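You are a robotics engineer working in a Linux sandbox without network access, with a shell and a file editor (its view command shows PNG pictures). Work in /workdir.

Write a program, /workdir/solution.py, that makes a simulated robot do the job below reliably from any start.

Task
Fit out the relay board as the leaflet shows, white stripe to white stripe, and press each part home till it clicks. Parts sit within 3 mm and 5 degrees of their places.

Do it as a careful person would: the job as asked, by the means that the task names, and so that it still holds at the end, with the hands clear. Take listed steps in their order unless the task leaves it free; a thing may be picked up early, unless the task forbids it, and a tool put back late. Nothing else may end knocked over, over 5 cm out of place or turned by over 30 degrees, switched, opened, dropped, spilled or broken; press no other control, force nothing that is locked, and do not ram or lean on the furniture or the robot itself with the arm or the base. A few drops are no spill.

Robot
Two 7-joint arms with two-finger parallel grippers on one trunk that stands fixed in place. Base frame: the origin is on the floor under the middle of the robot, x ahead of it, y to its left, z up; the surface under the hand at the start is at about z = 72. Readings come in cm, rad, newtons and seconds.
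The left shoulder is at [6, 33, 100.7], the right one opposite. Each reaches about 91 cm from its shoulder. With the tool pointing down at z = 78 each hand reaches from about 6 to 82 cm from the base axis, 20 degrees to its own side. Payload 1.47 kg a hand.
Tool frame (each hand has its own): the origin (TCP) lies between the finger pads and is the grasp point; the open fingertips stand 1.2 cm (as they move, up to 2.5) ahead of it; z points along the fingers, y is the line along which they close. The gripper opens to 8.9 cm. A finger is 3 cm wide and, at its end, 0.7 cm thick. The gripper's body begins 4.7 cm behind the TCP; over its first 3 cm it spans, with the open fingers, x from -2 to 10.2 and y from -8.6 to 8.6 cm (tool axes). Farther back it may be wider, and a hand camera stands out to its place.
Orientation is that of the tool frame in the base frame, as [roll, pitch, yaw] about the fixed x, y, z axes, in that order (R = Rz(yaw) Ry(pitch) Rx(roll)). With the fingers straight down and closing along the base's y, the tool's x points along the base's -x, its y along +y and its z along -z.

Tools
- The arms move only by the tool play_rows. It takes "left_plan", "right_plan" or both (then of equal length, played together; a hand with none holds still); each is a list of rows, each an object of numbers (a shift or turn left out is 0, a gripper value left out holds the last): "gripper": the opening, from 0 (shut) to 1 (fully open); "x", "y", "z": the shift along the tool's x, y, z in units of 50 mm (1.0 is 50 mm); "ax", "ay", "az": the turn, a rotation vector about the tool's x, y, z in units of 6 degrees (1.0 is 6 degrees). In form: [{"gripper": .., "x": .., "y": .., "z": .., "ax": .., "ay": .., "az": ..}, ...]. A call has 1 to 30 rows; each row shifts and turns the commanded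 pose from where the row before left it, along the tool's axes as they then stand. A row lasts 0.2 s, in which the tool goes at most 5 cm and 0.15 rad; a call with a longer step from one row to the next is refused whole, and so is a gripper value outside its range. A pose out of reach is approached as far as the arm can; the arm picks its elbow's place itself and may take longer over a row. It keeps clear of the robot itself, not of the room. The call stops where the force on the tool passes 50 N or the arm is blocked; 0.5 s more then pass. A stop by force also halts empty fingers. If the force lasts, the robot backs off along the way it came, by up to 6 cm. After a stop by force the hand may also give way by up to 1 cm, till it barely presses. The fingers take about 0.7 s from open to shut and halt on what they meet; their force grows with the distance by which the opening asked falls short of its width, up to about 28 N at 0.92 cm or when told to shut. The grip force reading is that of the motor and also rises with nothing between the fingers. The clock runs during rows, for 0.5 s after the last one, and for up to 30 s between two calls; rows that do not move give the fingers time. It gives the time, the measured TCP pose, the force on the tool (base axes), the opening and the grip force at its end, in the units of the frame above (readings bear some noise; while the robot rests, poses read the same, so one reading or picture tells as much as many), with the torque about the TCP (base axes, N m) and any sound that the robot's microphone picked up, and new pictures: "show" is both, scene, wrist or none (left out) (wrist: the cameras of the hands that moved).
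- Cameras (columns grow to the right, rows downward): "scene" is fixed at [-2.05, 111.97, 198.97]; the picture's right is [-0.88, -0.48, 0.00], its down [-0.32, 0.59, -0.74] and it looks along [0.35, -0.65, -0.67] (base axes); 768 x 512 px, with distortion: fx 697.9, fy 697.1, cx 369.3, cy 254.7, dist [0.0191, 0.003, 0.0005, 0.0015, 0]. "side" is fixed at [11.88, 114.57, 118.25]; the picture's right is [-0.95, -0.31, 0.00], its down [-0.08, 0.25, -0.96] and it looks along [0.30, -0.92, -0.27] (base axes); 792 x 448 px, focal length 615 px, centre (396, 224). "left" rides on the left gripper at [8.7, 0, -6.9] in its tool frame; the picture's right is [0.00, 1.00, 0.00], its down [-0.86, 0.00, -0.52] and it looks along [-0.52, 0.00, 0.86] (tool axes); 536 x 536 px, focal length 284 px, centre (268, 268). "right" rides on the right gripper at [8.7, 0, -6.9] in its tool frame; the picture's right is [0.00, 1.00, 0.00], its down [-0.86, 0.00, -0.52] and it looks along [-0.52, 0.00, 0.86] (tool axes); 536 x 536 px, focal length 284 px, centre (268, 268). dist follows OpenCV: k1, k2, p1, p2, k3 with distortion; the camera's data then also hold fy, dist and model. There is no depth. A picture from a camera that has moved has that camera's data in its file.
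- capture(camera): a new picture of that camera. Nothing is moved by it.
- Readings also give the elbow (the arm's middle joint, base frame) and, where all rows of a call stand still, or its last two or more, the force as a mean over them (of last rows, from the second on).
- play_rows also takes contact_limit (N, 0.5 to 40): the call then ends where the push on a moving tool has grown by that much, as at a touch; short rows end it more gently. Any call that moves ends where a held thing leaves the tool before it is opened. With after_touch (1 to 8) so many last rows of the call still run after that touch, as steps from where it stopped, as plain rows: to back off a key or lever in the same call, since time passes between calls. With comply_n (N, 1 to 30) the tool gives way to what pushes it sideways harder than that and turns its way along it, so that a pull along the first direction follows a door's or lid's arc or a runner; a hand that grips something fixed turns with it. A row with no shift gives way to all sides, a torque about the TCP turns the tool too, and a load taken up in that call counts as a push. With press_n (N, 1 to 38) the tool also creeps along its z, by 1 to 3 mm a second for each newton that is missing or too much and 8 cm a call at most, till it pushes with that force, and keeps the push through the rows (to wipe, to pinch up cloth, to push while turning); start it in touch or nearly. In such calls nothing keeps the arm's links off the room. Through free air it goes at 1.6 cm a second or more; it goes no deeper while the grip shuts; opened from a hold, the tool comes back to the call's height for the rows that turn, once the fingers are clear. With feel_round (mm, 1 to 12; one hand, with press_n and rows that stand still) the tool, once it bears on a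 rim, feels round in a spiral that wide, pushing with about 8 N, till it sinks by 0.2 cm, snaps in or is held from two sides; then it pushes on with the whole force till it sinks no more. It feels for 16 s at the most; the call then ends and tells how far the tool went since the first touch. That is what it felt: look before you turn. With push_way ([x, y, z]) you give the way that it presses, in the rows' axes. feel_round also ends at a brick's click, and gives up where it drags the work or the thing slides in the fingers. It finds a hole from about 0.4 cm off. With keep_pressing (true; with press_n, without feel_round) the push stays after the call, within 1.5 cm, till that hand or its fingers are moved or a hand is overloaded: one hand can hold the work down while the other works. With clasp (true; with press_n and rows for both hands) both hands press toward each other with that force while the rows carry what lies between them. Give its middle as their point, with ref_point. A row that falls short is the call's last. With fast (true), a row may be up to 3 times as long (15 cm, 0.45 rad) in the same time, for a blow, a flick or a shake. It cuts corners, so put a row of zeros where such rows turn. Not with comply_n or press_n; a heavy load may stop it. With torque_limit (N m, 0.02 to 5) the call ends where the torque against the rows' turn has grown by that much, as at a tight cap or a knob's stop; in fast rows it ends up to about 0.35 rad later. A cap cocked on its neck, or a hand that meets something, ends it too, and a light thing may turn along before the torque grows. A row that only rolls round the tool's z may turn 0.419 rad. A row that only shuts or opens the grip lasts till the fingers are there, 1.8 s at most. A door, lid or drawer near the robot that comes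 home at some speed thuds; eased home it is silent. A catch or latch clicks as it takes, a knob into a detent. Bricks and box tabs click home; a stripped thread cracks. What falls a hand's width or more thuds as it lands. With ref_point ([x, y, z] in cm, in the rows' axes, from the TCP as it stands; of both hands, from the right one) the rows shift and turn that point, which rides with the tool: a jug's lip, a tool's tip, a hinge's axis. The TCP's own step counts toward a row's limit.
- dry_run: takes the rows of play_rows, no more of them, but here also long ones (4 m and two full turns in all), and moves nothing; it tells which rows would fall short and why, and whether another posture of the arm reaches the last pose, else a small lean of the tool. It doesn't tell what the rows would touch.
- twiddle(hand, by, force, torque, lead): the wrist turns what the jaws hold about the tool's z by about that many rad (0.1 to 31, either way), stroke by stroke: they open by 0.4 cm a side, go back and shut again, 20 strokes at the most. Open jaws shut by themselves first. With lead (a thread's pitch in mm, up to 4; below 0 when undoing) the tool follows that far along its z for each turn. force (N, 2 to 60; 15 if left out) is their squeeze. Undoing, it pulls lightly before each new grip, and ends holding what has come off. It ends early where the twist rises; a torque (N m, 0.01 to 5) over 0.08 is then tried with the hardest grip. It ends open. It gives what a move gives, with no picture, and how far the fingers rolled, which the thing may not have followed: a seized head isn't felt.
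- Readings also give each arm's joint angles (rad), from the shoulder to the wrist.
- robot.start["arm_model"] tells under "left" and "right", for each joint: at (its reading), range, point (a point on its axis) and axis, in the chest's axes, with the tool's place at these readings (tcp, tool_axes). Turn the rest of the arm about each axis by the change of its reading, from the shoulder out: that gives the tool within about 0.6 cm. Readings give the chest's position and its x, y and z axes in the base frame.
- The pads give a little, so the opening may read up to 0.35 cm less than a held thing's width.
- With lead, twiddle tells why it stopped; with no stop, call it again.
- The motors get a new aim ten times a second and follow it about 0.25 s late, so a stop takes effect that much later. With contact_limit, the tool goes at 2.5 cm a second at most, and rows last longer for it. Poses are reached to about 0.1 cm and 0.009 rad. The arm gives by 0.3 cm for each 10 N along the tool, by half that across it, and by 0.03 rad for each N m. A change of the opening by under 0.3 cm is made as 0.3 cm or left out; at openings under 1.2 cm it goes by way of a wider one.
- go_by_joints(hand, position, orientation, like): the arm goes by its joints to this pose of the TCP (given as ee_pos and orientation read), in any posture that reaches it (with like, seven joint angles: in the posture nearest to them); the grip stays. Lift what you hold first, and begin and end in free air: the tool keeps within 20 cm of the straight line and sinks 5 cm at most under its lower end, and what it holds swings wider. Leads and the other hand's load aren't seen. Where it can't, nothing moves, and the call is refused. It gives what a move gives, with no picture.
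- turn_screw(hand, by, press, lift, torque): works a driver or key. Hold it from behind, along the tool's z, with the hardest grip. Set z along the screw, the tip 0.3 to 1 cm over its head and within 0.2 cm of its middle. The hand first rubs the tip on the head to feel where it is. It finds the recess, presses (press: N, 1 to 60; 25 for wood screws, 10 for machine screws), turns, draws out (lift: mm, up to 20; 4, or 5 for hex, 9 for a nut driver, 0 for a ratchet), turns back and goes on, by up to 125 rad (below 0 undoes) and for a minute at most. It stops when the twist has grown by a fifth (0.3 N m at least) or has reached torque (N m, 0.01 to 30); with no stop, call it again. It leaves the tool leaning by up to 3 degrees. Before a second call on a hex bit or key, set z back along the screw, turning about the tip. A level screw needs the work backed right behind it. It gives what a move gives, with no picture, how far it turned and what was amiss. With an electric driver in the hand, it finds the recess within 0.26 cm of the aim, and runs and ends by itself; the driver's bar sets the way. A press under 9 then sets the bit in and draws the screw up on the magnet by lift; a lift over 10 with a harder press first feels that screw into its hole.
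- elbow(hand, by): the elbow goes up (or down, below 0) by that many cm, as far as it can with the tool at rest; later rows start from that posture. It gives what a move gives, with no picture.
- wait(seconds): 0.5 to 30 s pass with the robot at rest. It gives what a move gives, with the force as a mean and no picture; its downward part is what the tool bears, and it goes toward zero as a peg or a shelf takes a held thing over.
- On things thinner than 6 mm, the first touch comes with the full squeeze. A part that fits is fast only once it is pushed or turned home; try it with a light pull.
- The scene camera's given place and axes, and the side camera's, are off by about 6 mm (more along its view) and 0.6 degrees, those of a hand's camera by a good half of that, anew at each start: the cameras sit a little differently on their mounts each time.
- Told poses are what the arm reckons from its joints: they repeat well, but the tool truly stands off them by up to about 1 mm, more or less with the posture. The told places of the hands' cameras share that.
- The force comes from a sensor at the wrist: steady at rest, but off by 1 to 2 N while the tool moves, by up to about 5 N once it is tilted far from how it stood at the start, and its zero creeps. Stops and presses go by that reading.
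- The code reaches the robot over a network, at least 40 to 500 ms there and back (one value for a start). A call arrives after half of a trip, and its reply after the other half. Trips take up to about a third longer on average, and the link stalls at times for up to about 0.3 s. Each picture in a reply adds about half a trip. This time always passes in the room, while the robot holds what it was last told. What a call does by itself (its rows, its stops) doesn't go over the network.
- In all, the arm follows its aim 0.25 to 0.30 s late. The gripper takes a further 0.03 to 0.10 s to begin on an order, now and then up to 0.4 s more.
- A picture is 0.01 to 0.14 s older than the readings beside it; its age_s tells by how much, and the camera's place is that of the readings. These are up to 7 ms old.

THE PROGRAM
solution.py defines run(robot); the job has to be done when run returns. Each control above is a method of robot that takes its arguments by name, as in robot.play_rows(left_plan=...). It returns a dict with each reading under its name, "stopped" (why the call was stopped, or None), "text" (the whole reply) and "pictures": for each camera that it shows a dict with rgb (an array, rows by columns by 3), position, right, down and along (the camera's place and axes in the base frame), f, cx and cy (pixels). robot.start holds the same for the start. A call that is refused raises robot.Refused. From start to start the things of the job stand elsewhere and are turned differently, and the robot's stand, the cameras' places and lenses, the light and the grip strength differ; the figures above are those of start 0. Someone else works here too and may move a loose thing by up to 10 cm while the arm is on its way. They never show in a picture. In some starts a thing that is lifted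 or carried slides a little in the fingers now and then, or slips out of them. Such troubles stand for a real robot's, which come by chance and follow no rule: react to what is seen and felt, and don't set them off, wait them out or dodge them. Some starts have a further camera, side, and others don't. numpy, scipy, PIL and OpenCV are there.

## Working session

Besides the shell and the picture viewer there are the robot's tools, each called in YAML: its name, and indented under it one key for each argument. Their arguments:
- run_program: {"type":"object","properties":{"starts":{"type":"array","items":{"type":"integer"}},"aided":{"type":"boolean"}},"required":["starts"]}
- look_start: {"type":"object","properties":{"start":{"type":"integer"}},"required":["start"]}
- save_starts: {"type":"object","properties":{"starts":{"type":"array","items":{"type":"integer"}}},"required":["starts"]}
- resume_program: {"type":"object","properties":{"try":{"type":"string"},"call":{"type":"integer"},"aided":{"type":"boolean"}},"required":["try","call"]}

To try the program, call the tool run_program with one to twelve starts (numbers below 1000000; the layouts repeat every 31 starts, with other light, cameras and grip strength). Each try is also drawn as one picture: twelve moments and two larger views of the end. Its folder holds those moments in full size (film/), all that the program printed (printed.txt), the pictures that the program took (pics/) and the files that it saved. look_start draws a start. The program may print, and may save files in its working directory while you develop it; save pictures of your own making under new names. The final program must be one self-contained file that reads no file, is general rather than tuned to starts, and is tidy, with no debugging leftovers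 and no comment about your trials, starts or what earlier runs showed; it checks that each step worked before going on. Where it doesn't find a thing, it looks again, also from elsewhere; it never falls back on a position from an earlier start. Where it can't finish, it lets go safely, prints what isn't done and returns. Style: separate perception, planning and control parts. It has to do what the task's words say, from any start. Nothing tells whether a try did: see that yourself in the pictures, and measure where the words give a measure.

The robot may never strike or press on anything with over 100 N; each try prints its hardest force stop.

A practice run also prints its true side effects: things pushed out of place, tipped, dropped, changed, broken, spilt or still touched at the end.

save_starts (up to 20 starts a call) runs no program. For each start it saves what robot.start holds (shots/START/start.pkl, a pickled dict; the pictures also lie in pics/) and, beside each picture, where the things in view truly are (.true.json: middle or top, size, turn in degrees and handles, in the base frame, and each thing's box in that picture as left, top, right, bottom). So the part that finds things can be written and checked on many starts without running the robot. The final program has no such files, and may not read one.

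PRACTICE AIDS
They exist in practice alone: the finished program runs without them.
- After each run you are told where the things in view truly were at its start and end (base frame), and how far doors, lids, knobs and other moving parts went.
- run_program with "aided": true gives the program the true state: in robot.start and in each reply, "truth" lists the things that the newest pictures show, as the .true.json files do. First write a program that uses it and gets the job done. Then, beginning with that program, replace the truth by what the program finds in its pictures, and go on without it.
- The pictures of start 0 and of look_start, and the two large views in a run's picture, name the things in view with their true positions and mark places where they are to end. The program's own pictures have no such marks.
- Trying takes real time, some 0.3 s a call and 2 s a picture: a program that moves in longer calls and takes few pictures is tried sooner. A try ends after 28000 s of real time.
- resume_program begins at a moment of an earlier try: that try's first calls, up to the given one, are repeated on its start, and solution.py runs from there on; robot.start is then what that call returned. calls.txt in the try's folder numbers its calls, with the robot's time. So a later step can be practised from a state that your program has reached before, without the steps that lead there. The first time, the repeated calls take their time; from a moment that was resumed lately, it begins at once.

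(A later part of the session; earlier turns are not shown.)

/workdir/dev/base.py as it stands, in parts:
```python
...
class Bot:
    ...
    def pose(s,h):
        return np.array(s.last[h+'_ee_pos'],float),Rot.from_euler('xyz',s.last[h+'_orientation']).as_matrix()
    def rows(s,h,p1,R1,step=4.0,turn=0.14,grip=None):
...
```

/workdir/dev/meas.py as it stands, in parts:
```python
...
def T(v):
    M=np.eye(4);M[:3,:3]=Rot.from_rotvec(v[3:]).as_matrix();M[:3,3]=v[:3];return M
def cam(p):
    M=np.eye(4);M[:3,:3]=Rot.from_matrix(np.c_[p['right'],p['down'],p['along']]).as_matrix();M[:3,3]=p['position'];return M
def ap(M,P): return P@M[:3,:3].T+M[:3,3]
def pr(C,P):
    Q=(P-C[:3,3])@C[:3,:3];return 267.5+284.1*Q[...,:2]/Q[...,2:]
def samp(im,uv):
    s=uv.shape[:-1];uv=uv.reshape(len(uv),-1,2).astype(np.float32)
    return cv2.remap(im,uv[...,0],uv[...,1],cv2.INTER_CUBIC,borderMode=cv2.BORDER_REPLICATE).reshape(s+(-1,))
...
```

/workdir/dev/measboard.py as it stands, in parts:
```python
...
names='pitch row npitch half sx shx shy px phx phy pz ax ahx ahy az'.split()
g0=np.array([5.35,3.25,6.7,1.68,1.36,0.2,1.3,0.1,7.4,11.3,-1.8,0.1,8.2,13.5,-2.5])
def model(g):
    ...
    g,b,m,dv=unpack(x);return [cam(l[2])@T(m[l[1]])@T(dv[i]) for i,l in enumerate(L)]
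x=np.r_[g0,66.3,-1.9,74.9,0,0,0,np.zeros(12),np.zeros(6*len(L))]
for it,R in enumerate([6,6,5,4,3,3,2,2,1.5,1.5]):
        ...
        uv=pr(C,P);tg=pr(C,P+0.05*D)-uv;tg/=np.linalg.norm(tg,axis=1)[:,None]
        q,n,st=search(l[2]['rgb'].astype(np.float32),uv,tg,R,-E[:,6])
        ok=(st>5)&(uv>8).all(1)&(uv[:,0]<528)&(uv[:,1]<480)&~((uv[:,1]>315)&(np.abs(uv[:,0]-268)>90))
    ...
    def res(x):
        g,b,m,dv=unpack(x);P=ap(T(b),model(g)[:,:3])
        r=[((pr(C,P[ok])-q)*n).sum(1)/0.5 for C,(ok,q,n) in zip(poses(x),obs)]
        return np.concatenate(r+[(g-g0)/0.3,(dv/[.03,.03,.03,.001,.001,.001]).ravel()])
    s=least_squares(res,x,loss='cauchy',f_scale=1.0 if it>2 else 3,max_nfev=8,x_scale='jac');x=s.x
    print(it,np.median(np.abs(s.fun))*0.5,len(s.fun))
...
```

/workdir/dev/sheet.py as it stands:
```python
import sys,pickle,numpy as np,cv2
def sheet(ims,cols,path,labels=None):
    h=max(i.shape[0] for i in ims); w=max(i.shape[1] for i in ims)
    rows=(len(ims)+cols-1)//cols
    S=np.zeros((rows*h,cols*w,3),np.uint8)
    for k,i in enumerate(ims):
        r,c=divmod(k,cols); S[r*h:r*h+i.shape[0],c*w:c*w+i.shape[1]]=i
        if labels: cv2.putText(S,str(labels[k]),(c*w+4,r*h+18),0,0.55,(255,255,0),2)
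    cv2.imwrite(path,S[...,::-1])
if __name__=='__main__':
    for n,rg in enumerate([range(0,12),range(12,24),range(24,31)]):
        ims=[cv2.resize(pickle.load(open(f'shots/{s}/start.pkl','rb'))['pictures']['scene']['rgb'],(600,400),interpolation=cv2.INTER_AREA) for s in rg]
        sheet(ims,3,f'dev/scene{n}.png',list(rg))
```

View /workdir/dev/a.png

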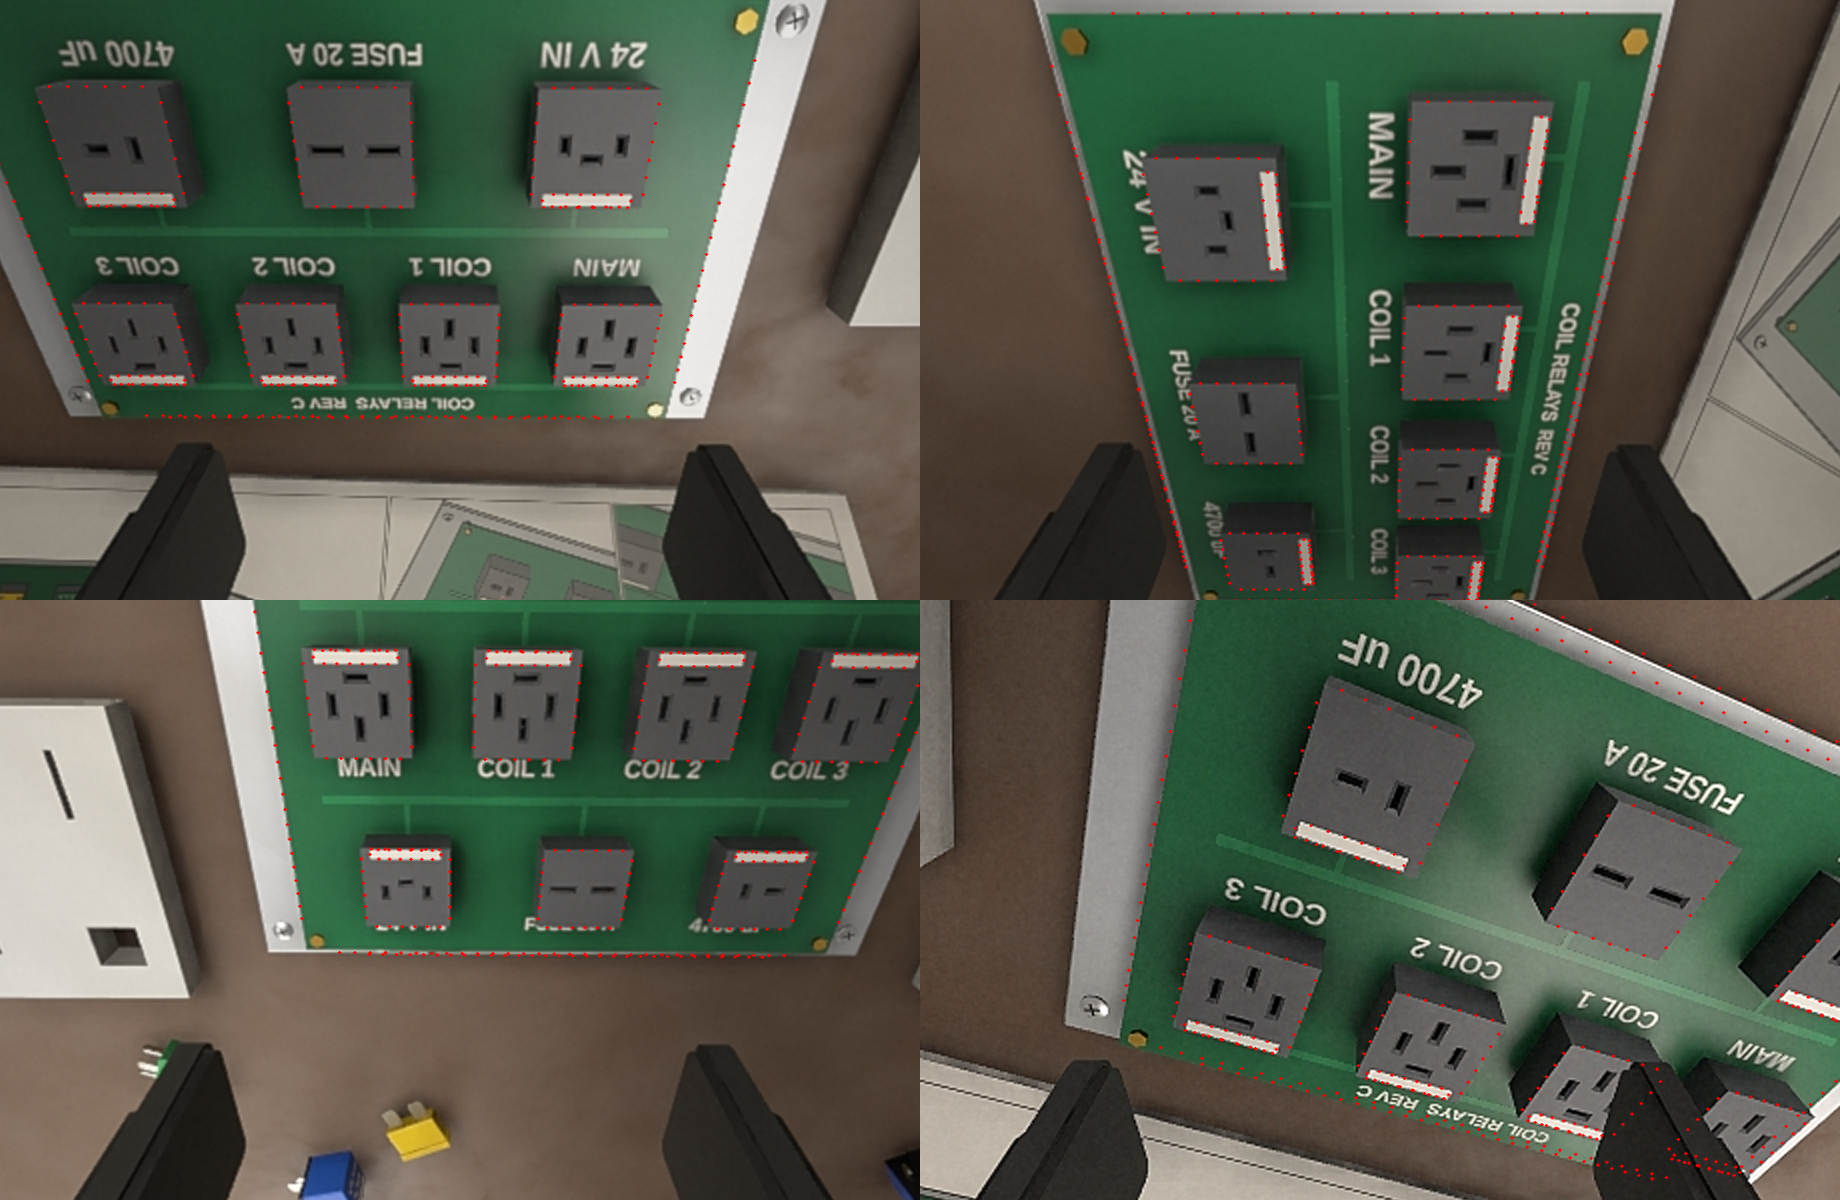

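```bash
cd /workdir/dev; python - <<'E'
s=open('measboard.py').read()
s=s.replace("R,-E[:,6])","R,E[:,6])").replace("g0=np.array([5.35,3.25,6.7,1.68,1.36,0.2,1.3,0.1,7.4,11.3,-1.8,0.1,8.2,13.5,-2.5])","g0=np.array([5.4,3.3,6.8,1.68,1.44,0.2,1.3,0.2,7.5,11.5,-1.55,0.2,8.0,13.5,-2.4])")
s=s.replace("66.3,-1.9,74.9,0,0,0,np.zeros(12)","66.23,-1.85,74.67,0,0,0,np.zeros(6),0.25,-0.2,0.5,-0.005,-0.003,-0.005")
s=s.replace("        return np.concatenate(r+[","        r=np.concatenate(r);k=1.0 if it>2 else 3;r=[np.sign(r)*k*np.sqrt(np.log1p((r/k)**2))]\n        return np.concatenate(r+[").replace("loss='cauchy',f_scale=1.0 if it>2 else 3,","")
open('measboard.py','w').write(s)
E
python measboard.py; cat > measslot.py <<'E'
from meas import *
L=[l for l in pickle.load(open('/workdir/runs/006_start0/log.pkl','rb')) if l[0]=='board']
x,C,b,m=pickle.load(open('board0.pkl','rb'))
ims=[]
for grp in ([(3.3,5.4*k) for k in(1.5,.5,-.5,-1.5)],[(-3.3,6.8)],[(-3.3,0)],[(-3.3,-6.8)]):
    acc=0;W=0
    for sx,sy in grp:
        X,Y=np.meshgrid(np.arange(2,-2.001,-0.01),np.arange(2,-2.001,-0.01),indexing='ij')
        P=ap(T(b),np.stack([X+sx,Y+sy,0*X],-1))
        for l,c in zip(L,C):
            d=c[:3,3]-P[200,200];r=np.linalg.norm(d);uv=pr(c,P);u=uv[200,200]
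            if d[2]/r<0.88 or u.min()<40 or u[0]>496 or u[1]>300: continue
            w=1/r**3;acc=acc+w*samp(l[2]['rgb'].astype(np.float32),uv);W+=w
    im=np.clip(acc/W*1.5,0,255).astype(np.uint8)
    for k in range(0,401,50):
        im[k,::4]=(255,255,0);im[::4,k]=(255,255,0)
    ims.append(im)
sheet(ims,4,'a.png')
E
python measslot.py
```

```text
0 0.09979178291185961 1479
1 0.10443048807865082 1478
2 0.1050699382393896 1478
3 0.15399534175377833 6752
4 0.14426721673999635 6748
5 0.1431669206286689 6747
6 0.14377654367048207 6747
7 0.14400130397250724 6747
8 0.14419282502169029 6741
9 0.14435227091933714 6741
{'pitch': 5.441, 'row': 3.323, 'npitch': 6.854, 'half': 1.667, 'sx': 1.457, 'shx': 0.187, 'shy': 1.327, 'px': 0.326, 'phx': 7.456, 'phy': 11.595, 'pz': -1.559, 'ax': 0.316, 'ahx': 8.056, 'ahy': 13.5, 'az': -2.282}
[66.226 -1.902 74.605  0.001 -0.001  0.   ] {'left': array([-0.016, -0.097, -0.205, -0.001,  0.   , -0.001]), 'right': array([ 0.116, -0.212,  0.527, -0.003, -0.002, -0.001])}
[[-0.006 -0.007 -0.031 -0.043 -0.039  0.017]
 [-0.026  0.001  0.011 -0.032  0.02   0.002]
 [-0.    -0.023  0.049  0.04   0.019  0.004]
 [-0.029  0.011 -0.018  0.044 -0.055 -0.007]
 [-0.011  0.021  0.004 -0.006  0.005 -0.006]
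 [ 0.006  0.04   0.     0.002  0.004  0.005]
 [ 0.008  0.003  0.03   0.026  0.024 -0.003]
 [ 0.037  0.009 -0.004 -0.026  0.007  0.001]
 [ 0.028  0.014  0.003 -0.039  0.003 -0.011]
 [ 0.014 -0.032 -0.043  0.015  0.018  0.003]
 [-0.022 -0.037 -0.002  0.019 -0.005 -0.006]
 [ 0.025 -0.024 -0.06  -0.027  0.02   0.016]
 [ 0.05   0.009  0.034  0.009 -0.016 -0.015]
 [ 0.024  0.008  0.037  0.003 -0.022 -0.001]
 [-0.035  0.048  0.037  0.018 -0.001 -0.013]
 [-0.059 -0.007  0.002 -0.034  0.005 -0.002]
 [-0.005 -0.033 -0.05   0.031  0.014  0.015]]
```

View /workdir/dev/a.png

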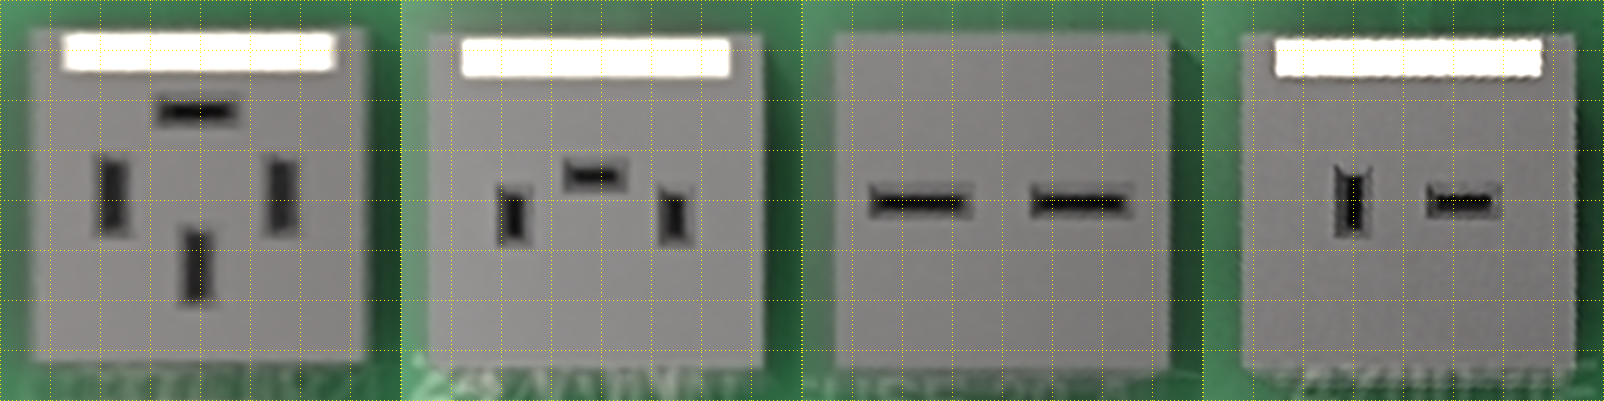

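```bash
cd /workdir/dev; sed -i 's#(g-g0)/0.3,#(g-g0)/np.r_[.001,.001,.001,[.3]*12],#' measboard.py; python measboard.py | sed -n 11,13p; cat > measfing.py <<'E'
from meas import *
x,C,b,m=pickle.load(open('board0.pkl','rb'))
L=pickle.load(open('/workdir/runs/005_start0/log.pkl','rb'))
def tool(st,h):
    M=np.eye(4);M[:3,:3]=Rot.from_euler('xyz',st[h+'_orientation']).as_matrix();M[:3,3]=st[h+'_ee_pos'];return M
def plane(l,M,u,v,o,ur,vr,res,st=1):
    U,V=np.meshgrid(np.arange(*ur,res),np.arange(*vr,res))
    P=ap(M,np.array(o)+U[...,None]*np.array(u)+V[...,None]*np.array(v))
    im=samp(l[2]['rgb'].astype(np.float32),pr(cam(l[2])@T(m[l[1]]),P));im=np.clip(255*(np.clip(im,0,255)/255)**0.55,0,255).astype(np.uint8)
    for a in np.arange(np.ceil(ur[0]),ur[1],st):
        k=int(round((a-ur[0])/res));im[::4,k]=(255,255,0);cv2.putText(im,'%g'%a,(k+2,12),0,0.4,(255,0,0))
    for a in np.arange(np.ceil(vr[0]),vr[1],st):
        k=int(round((a-vr[0])/res));im[k,::4]=(255,255,0);cv2.putText(im,'%g'%a,(2,k-2),0,0.4,(255,0,0))
    return im
print([(i,l[0],l[1],l[3]['left_width']) for i,l in enumerate(L)])
l=L[4];print(np.linalg.inv(tool(l[3],'left'))@cam(l[2]))
ims=[plane(L[4],tool(L[4][3],'left'),[1,0,0],[0,0,1],[0,L[4][3]['left_width']/2,0],(-3,3),(-4,4),0.015),
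plane(L[0],tool(L[0][3],'left'),[1,0,0],[0,0,1],[0,L[0][3]['left_width']/2,0],(-3,3),(-4,4),0.015),
plane(L[0],tool(L[0][3],'left'),[1,0,0],[0,0,1],[0,-L[0][3]['left_width']/2,0],(-3,3),(-4,4),0.015),
plane(L[13],tool(L[13][3],'left'),[1,0,0],[0,0,1],[0,1.42,0],(-3,3),(-4,4),0.015),
plane(L[13],tool(L[13][3],'left'),[1,0,0],[0,0,1],[0,-2.12,0],(-3,3),(-4,4),0.015),
]
sheet(ims,5,'a.png')
ims=[plane(L[4],tool(L[4][3],'left'),[0,1,0],[0,0,1],[1.0,0,0],(-7,7),(-6,4),0.02),
plane(L[11],tool(L[11][3],'left'),[0,1,0],[0,0,1],[-1.0,0,0],(-7,7),(-6,4),0.02),
plane(L[8],tool(L[8][3],'left'),[0,1,0],[0,0,1],[-3.0,0,0],(-7,7),(-16,4),0.03)]
sheet(ims,3,'b.png')
E
python measfing.py
```

```text
{'pitch': 5.4, 'row': 3.299, 'npitch': 6.801, 'half': 1.654, 'sx': 1.446, 'shx': 0.186, 'shy': 1.318, 'px': 0.203, 'phx': 7.524, 'phy': 11.511, 'pz': -1.553, 'ax': 0.314, 'ahx': 7.996, 'ahy': 13.5, 'az': -2.261}
[66.227 -1.899 74.649  0.001 -0.001 -0.   ] {'left': array([-0.014, -0.089, -0.085, -0.001,  0.   , -0.001]), 'right': array([ 0.127, -0.203,  0.64 , -0.003, -0.002, -0.001])}
[[-0.004 -0.011  0.013 -0.041 -0.033  0.012]
[(0, 'fing', 'left', 8.88), (1, 'fing', 'left', 7.08), (2, 'fing', 'left', 5.29), (3, 'fing', 'left', 3.61), (4, 'fing', 'left', 2.69), (5, 'fing', 'left', 1.29), (6, 'fing', 'left', 0.0), (7, 'hh', 'left', 2.83), (8, 'hh', 'right', 2.83), (9, 'hh', 'side', 2.83), (10, 'hh', 'left', 2.83), (11, 'hh', 'right', 2.83), (12, 'hh', 'left', 2.83), (13, 'hh', 'right', 2.83), (14, 'hh', 'side', 2.83), (15, 'hh', 'scene', 2.83)]
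[[ 0.003 -0.856 -0.516  8.65 ]
 [ 1.     0.002  0.002  0.076]
 [-0.001 -0.516  0.856 -6.93 ]
 [ 0.     0.     0.     1.   ]]
```

View /workdir/dev/a.png

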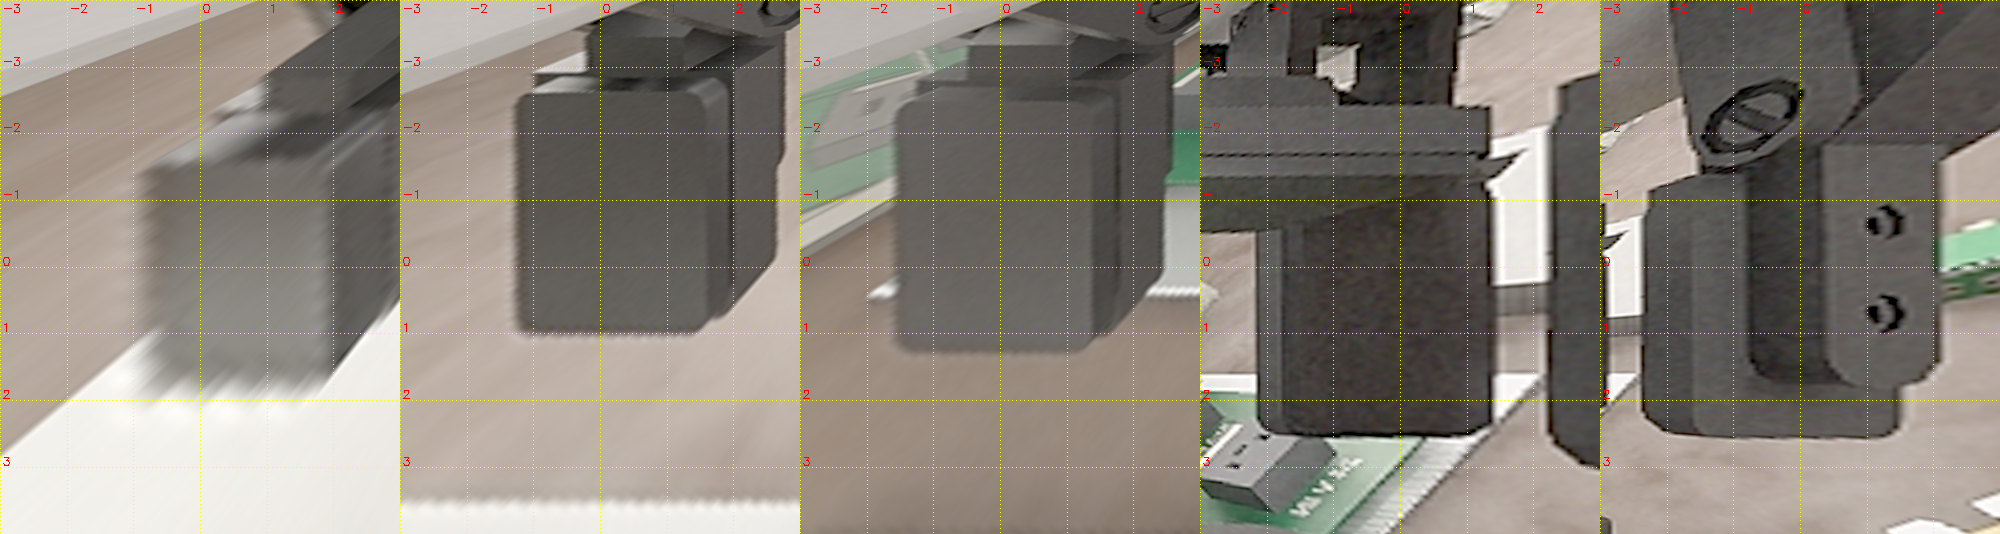

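View /workdir/dev/b.png

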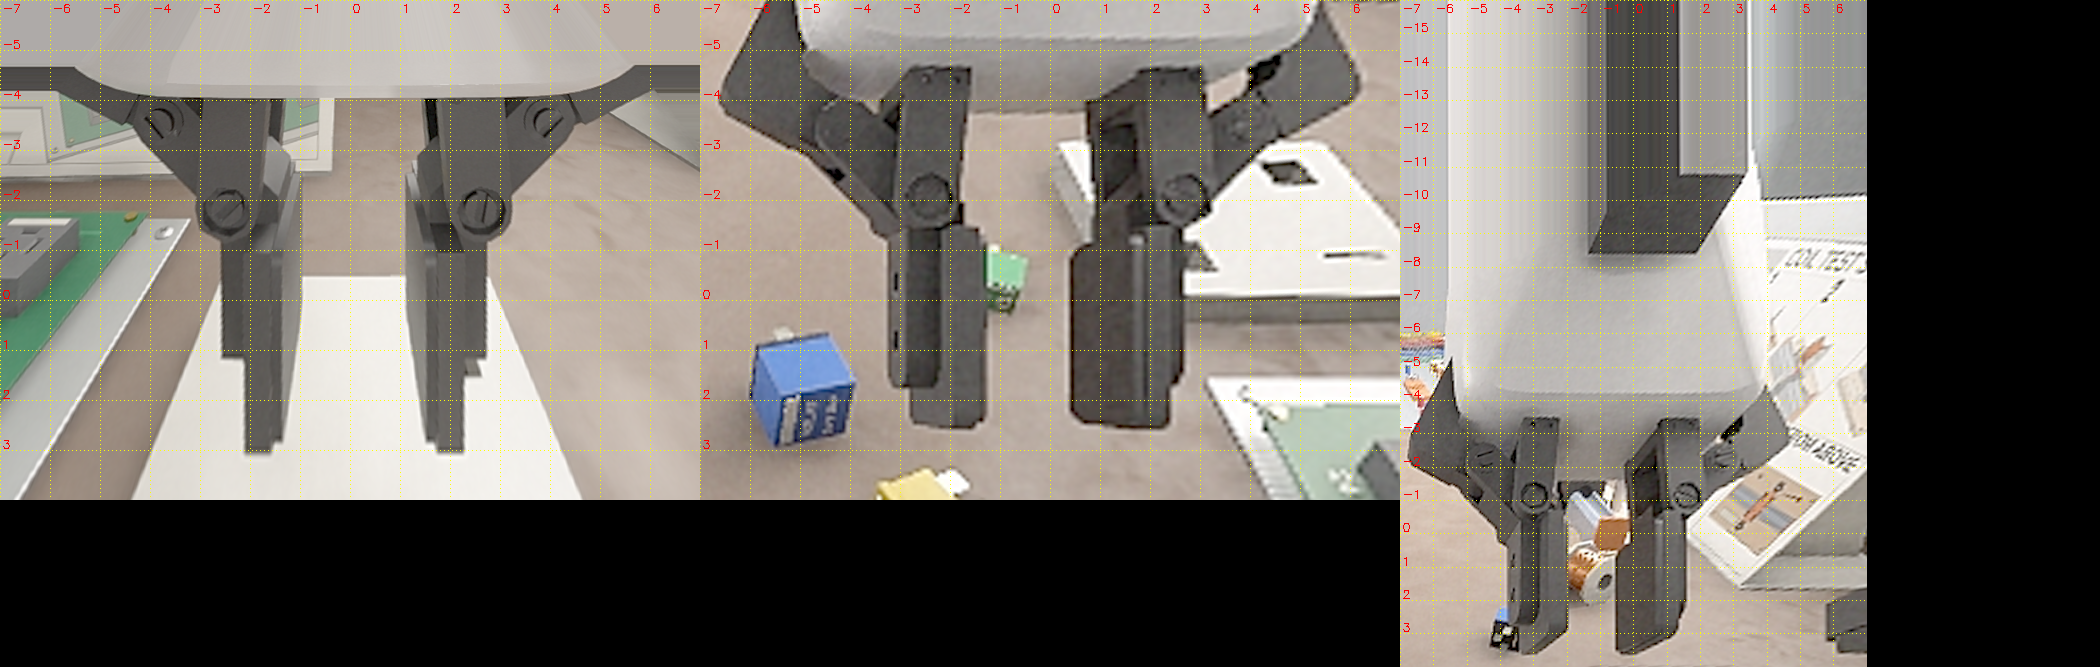

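```bash
cd /workdir; ls; ls dev; ls runs; cat dev/base.py; cat dev/kin.py; cat dev/exp.py
```

```text
dev
pics
runs
shots
solution.py
start0
__pycache__
a.png
b.png
base.py
board0.pkl
exp.py
kin.py
kin0.py
lay.py
meas.py
measboard.py
measfing.py
measslot.py
ortho.py
scene0.png
scene1.png
scene2.png
sheet.py
v.py
w0.png
w1.png
002_start1
004_start0
005_start0
006_start0
import numpy as np, pickle, os, sys, time
from scipy.spatial.transform import Rotation as Rot
DOWN=np.diag([-1.,1.,-1.])
def Rz(a): return Rot.from_euler('z',a,degrees=True).as_matrix()
def Ry(a): return Rot.from_euler('y',a,degrees=True).as_matrix()
def Rx(a): return Rot.from_euler('x',a,degrees=True).as_matrix()
class Bot:
    def __init__(s,robot):
        s.r=robot; s.last=robot.start; s.log=[]
    def pose(s,h):
        return np.array(s.last[h+'_ee_pos'],float),Rot.from_euler('xyz',s.last[h+'_orientation']).as_matrix()
    def rows(s,h,p1,R1,step=4.0,turn=0.14,grip=None):
        p0,R0=s.pose(h); p1=np.array(p1,float)
        rv=Rot.from_matrix(R0.T@R1).as_rotvec()
        n=int(max(1,np.ceil(np.linalg.norm(p1-p0)/step),np.ceil(np.linalg.norm(rv)/turn)))
        out=[]
        for i in range(n):
            R=R0@Rot.from_rotvec(rv*i/n).as_matrix()
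            d=R.T@(p1-p0)/n/5; a=rv/n/np.radians(6)
            row=dict(x=float(d[0]),y=float(d[1]),z=float(d[2]),ax=float(a[0]),ay=float(a[1]),az=float(a[2]))
            if grip is not None: row['gripper']=float(grip)
            out.append(row)
        return out
    def play(s,h,rows,**kw):
        for i in range(0,len(rows),30):
            s.last=s.r.play_rows(**{h+'_plan':rows[i:i+30]},**kw)
            if s.last['stopped']: print('STOP',s.last['stopped']); break
        return s.last
    def go(s,h,p,R,step=4.0,grip=None,**kw):
        s.play(h,s.rows(h,p,R,step=step,grip=grip),**kw)
        q,Q=s.pose(h)
        print(h,'t',s.last['t'],'to',np.round(p,2),'err',np.round(q-p,2),'rot err',np.round(np.degrees(Rot.from_matrix(Q@R.T).as_rotvec()),2),'F',s.last[h+'_contact_force'],'w',s.last[h+'_width'],'q',s.last[h+'_joint angles'])
        return s.last
    def grip(s,h,g):
        s.play(h,[dict(gripper=g)]); print('grip',g,s.last[h+'_width'],s.last[h+'_gripper_force'])
    def shot(s,c,tag=''):
        r=s.r.capture(camera=c); s.log.append((tag,c,r)); return r
    def save(s): pickle.dump(s.log,open('log.pkl','wb'))
import numpy as np
from scipy.spatial.transform import Rotation as Rot
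SIDE={'left':1.0,'right':-1.0}
def unit(v): return v/np.maximum(np.linalg.norm(v,axis=-1,keepdims=True),1e-9)
def rot(ax,a):
    a=np.asarray(a,float);R=np.zeros(a.shape+(3,3));i,j,k=ax,(ax+1)%3,(ax+2)%3
    R[...,i,i]=1;R[...,j,j]=R[...,k,k]=np.cos(a);R[...,k,j]=np.sin(a);R[...,j,k]=-np.sin(a);return R
UP=np.array([5.25,0,29.3]);FORE=np.array([-7.75,0,34.25]);HAND=np.array([-7.6,0,24.68])
LO=np.array([-3.054,-2.024,-3.054,-0.052,-3.054,-1.658,-3.054]);HI=np.array([3.054,2.059,3.054,3.159,3.054,3.106,3.054])
SPH=[(1,(0,-8,0),6),(1,(0,-5,9),5.4),(1,(0,0,18),5),(2,(0,0,-6),5),(3,(0,0,0),5.5),(3,(0,8,0),5.6),(3,(-4,6,6),5),(3,(-7.75,1,14),5),(4,(0,0,-15),4.8),(4,(0,-4,-8),4.8),(4,(0,-7.5,0),4.8),(5,(0,0,0),4.6),(6,(0,0,-10),4.6),(6,(0,0,-4),4.6),(6,(0,0,2),4.6)]
class Kin:
    def __init__(s,h,zc=100.7):
        s.side=SIDE[h];s.S=np.array([6,33*s.side,zc]);s.sg=np.array([-s.side,1]*4)[:7]
    def frames(s,q):
        q=np.asarray(q)*s.sg;R=[];M=np.eye(3)
        for j in range(7): M=M@rot(2-j%2,q[...,j]);R.append(M)
        S=s.S+0*q[...,:3];E=S+R[2]@UP;W=E+R[3]@FORE
        return R,[S,S,S+R[2][...,2]*29.3,E,W,W,W+R[5]@np.array([-7.6,0,9.7])]
    def fk(s,q):
        R,P=s.frames(q);return P[5]+R[5]@HAND,R[6]*[-1,-1,1]
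    def spheres(s,q):
        R,P=s.frames(q);return np.stack([P[j]+R[j]@(np.array(o)*[1,s.side,1]) for j,o,r in SPH],-2),np.array([r for _,_,r in SPH])
    def ik(s,p,R,sw=np.radians(np.arange(-90,91,7.5))):
        n=len(sw);sw=np.tile(sw,2);fl=np.repeat([1.,-1.],n)[:,None];z=R[:,2]
        a,b=np.linalg.norm(UP),np.linalg.norm(FORE);al,be=np.arctan2(UP[0],UP[2]),np.arctan2(-FORE[0],FORE[2])
        a5=np.tile(unit(p-24.68*z-s.S),(2*n,1))
        u=-fl*unit(a5-(a5@z)[:,None]*z)
        for it in range(40):
            W=p-HAND[2]*z-HAND[0]*u;d=np.linalg.norm(W-s.S,axis=1);e=(W-s.S)/d[:,None]
            up=unit([0,0,1]-e[:,2:]*e);v=np.cos(sw)[:,None]*up+np.sin(sw)[:,None]*s.side*np.cross(up,e)
            g=np.arccos(np.clip((a*a+d*d-b*b)/(2*a*d),-1,1))+al
            k=np.arccos(np.clip((b*b+d*d-a*a)/(2*b*d),-1,1))+be
            a5=np.cos(k)[:,None]*e-np.sin(k)[:,None]*v
            u=unit(0.3*u-0.7*fl*unit(a5-(a5@z)[:,None]*z))
        z3=np.cos(g)[:,None]*e+np.sin(g)[:,None]*v;y=np.cross(v,e)
        R3=np.stack([np.cross(y,z3),y,z3],-1);R4=np.stack([np.cross(y,a5),y,a5],-1)
        def zyz(M,sg): return np.stack([np.arctan2(sg*M[:,1,2],sg*M[:,0,2]),sg*np.arccos(np.clip(M[:,2,2],-1,1)),np.arctan2(sg*M[:,2,1],-sg*M[:,2,0])],-1)
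        w=zyz(R4.transpose(0,2,1)@(R*[-1,-1,1]),fl[:,0])
        q=np.concatenate([np.c_[zyz(R3,sg),g+k,w] for sg in(1,-1)])*s.sg;sw=np.tile(sw,2)
        pp,RR=s.fk(q);ok=(np.linalg.norm(pp-p,axis=1)<0.03)&(np.abs(RR-R).max((1,2))<2e-3)&(q>LO+0.04).all(1)&(q<HI-0.04).all(1)
        return q[ok],sw[ok]
    def swivel(s,q):
        R,P=s.frames(q);e=unit(P[4]-s.S);up=unit([0,0,1]-e[2]*e);v=np.cross(e,R[2][:,1])
        return np.degrees(np.arctan2(v@np.cross(up,e)*s.side,v@up))
import sys; sys.path.insert(0,'/workdir/dev')
from base import *
from kin import *
np.set_printoptions(precision=2,suppress=True,linewidth=170)
class Bot2(Bot):
    def __init__(s,robot,wall=-50.4):
        super().__init__(robot); s.k={h:Kin(h) for h in SIDE}; s.wall=wall
    def q(s,h): return np.array(s.last[h+'_joint angles'])
    def rep(s,h,p,R,tag=''):
        q,Q=s.pose(h);c,r=s.k[h].spheres(s.q(h))
        print(tag,h[0],'t',s.last['t'],np.round(p,2),'e',np.round(q-p,2),'r',np.round(np.degrees(Rot.from_matrix(Q@R.T).as_rotvec()),2),'F',s.last[h+'_contact_force'],'w',s.last[h+'_width'],'q',s.q(h),'sw %.0f'%s.k[h].swivel(s.q(h)),'miny %.1f'%(c[:,1]-r).min(),s.last['stopped'] or '')
    def choose(s,h,p,R,sw=None):
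        q,w=s.k[h].ik(np.array(p,float),R); c,r=s.k[h].spheres(q)
        cl=(c[...,1]-r).min(1)-s.wall
        want=sw if sw is not None else (-25 if h=='right' else 20)
        cost=np.abs(q-s.q(h))@np.array([1,1,1,1,.5,.5,.15])+5*np.maximum(0,4-cl)+np.abs(np.degrees(w)-want)/15+3*(q[:,5]<0.25)+2*np.maximum(0,np.abs(q[:,6])-2.8)
        return q[np.argmin(cost)]
    def jgo(s,h,p,R,sw=None):
        q=s.choose(h,p,R,sw)
        t=time.time()
        try: s.last=s.r.go_by_joints(hand=h,position=[float(v) for v in p],orientation=Rot.from_matrix(R).as_euler('xyz').tolist(),like=q.tolist())
        except s.r.Refused as e: print('REFUSED',e,q); return
        s.rep(h,np.array(p,float),R,'J dq %.2f'%np.abs(q-s.q(h)).max())
    def go(s,h,p,R,step=4.0,grip=None,**kw):
        s.play(h,s.rows(h,p,R,step=step,grip=grip),**kw); s.rep(h,np.array(p,float),R,'L')
    def shot(s,c,tag=''):
        r=s.r.capture(camera=c); s.log.append((tag,c,r['pictures'][c],{k:v for k,v in s.last.items() if k not in('pictures',)})); return r
```

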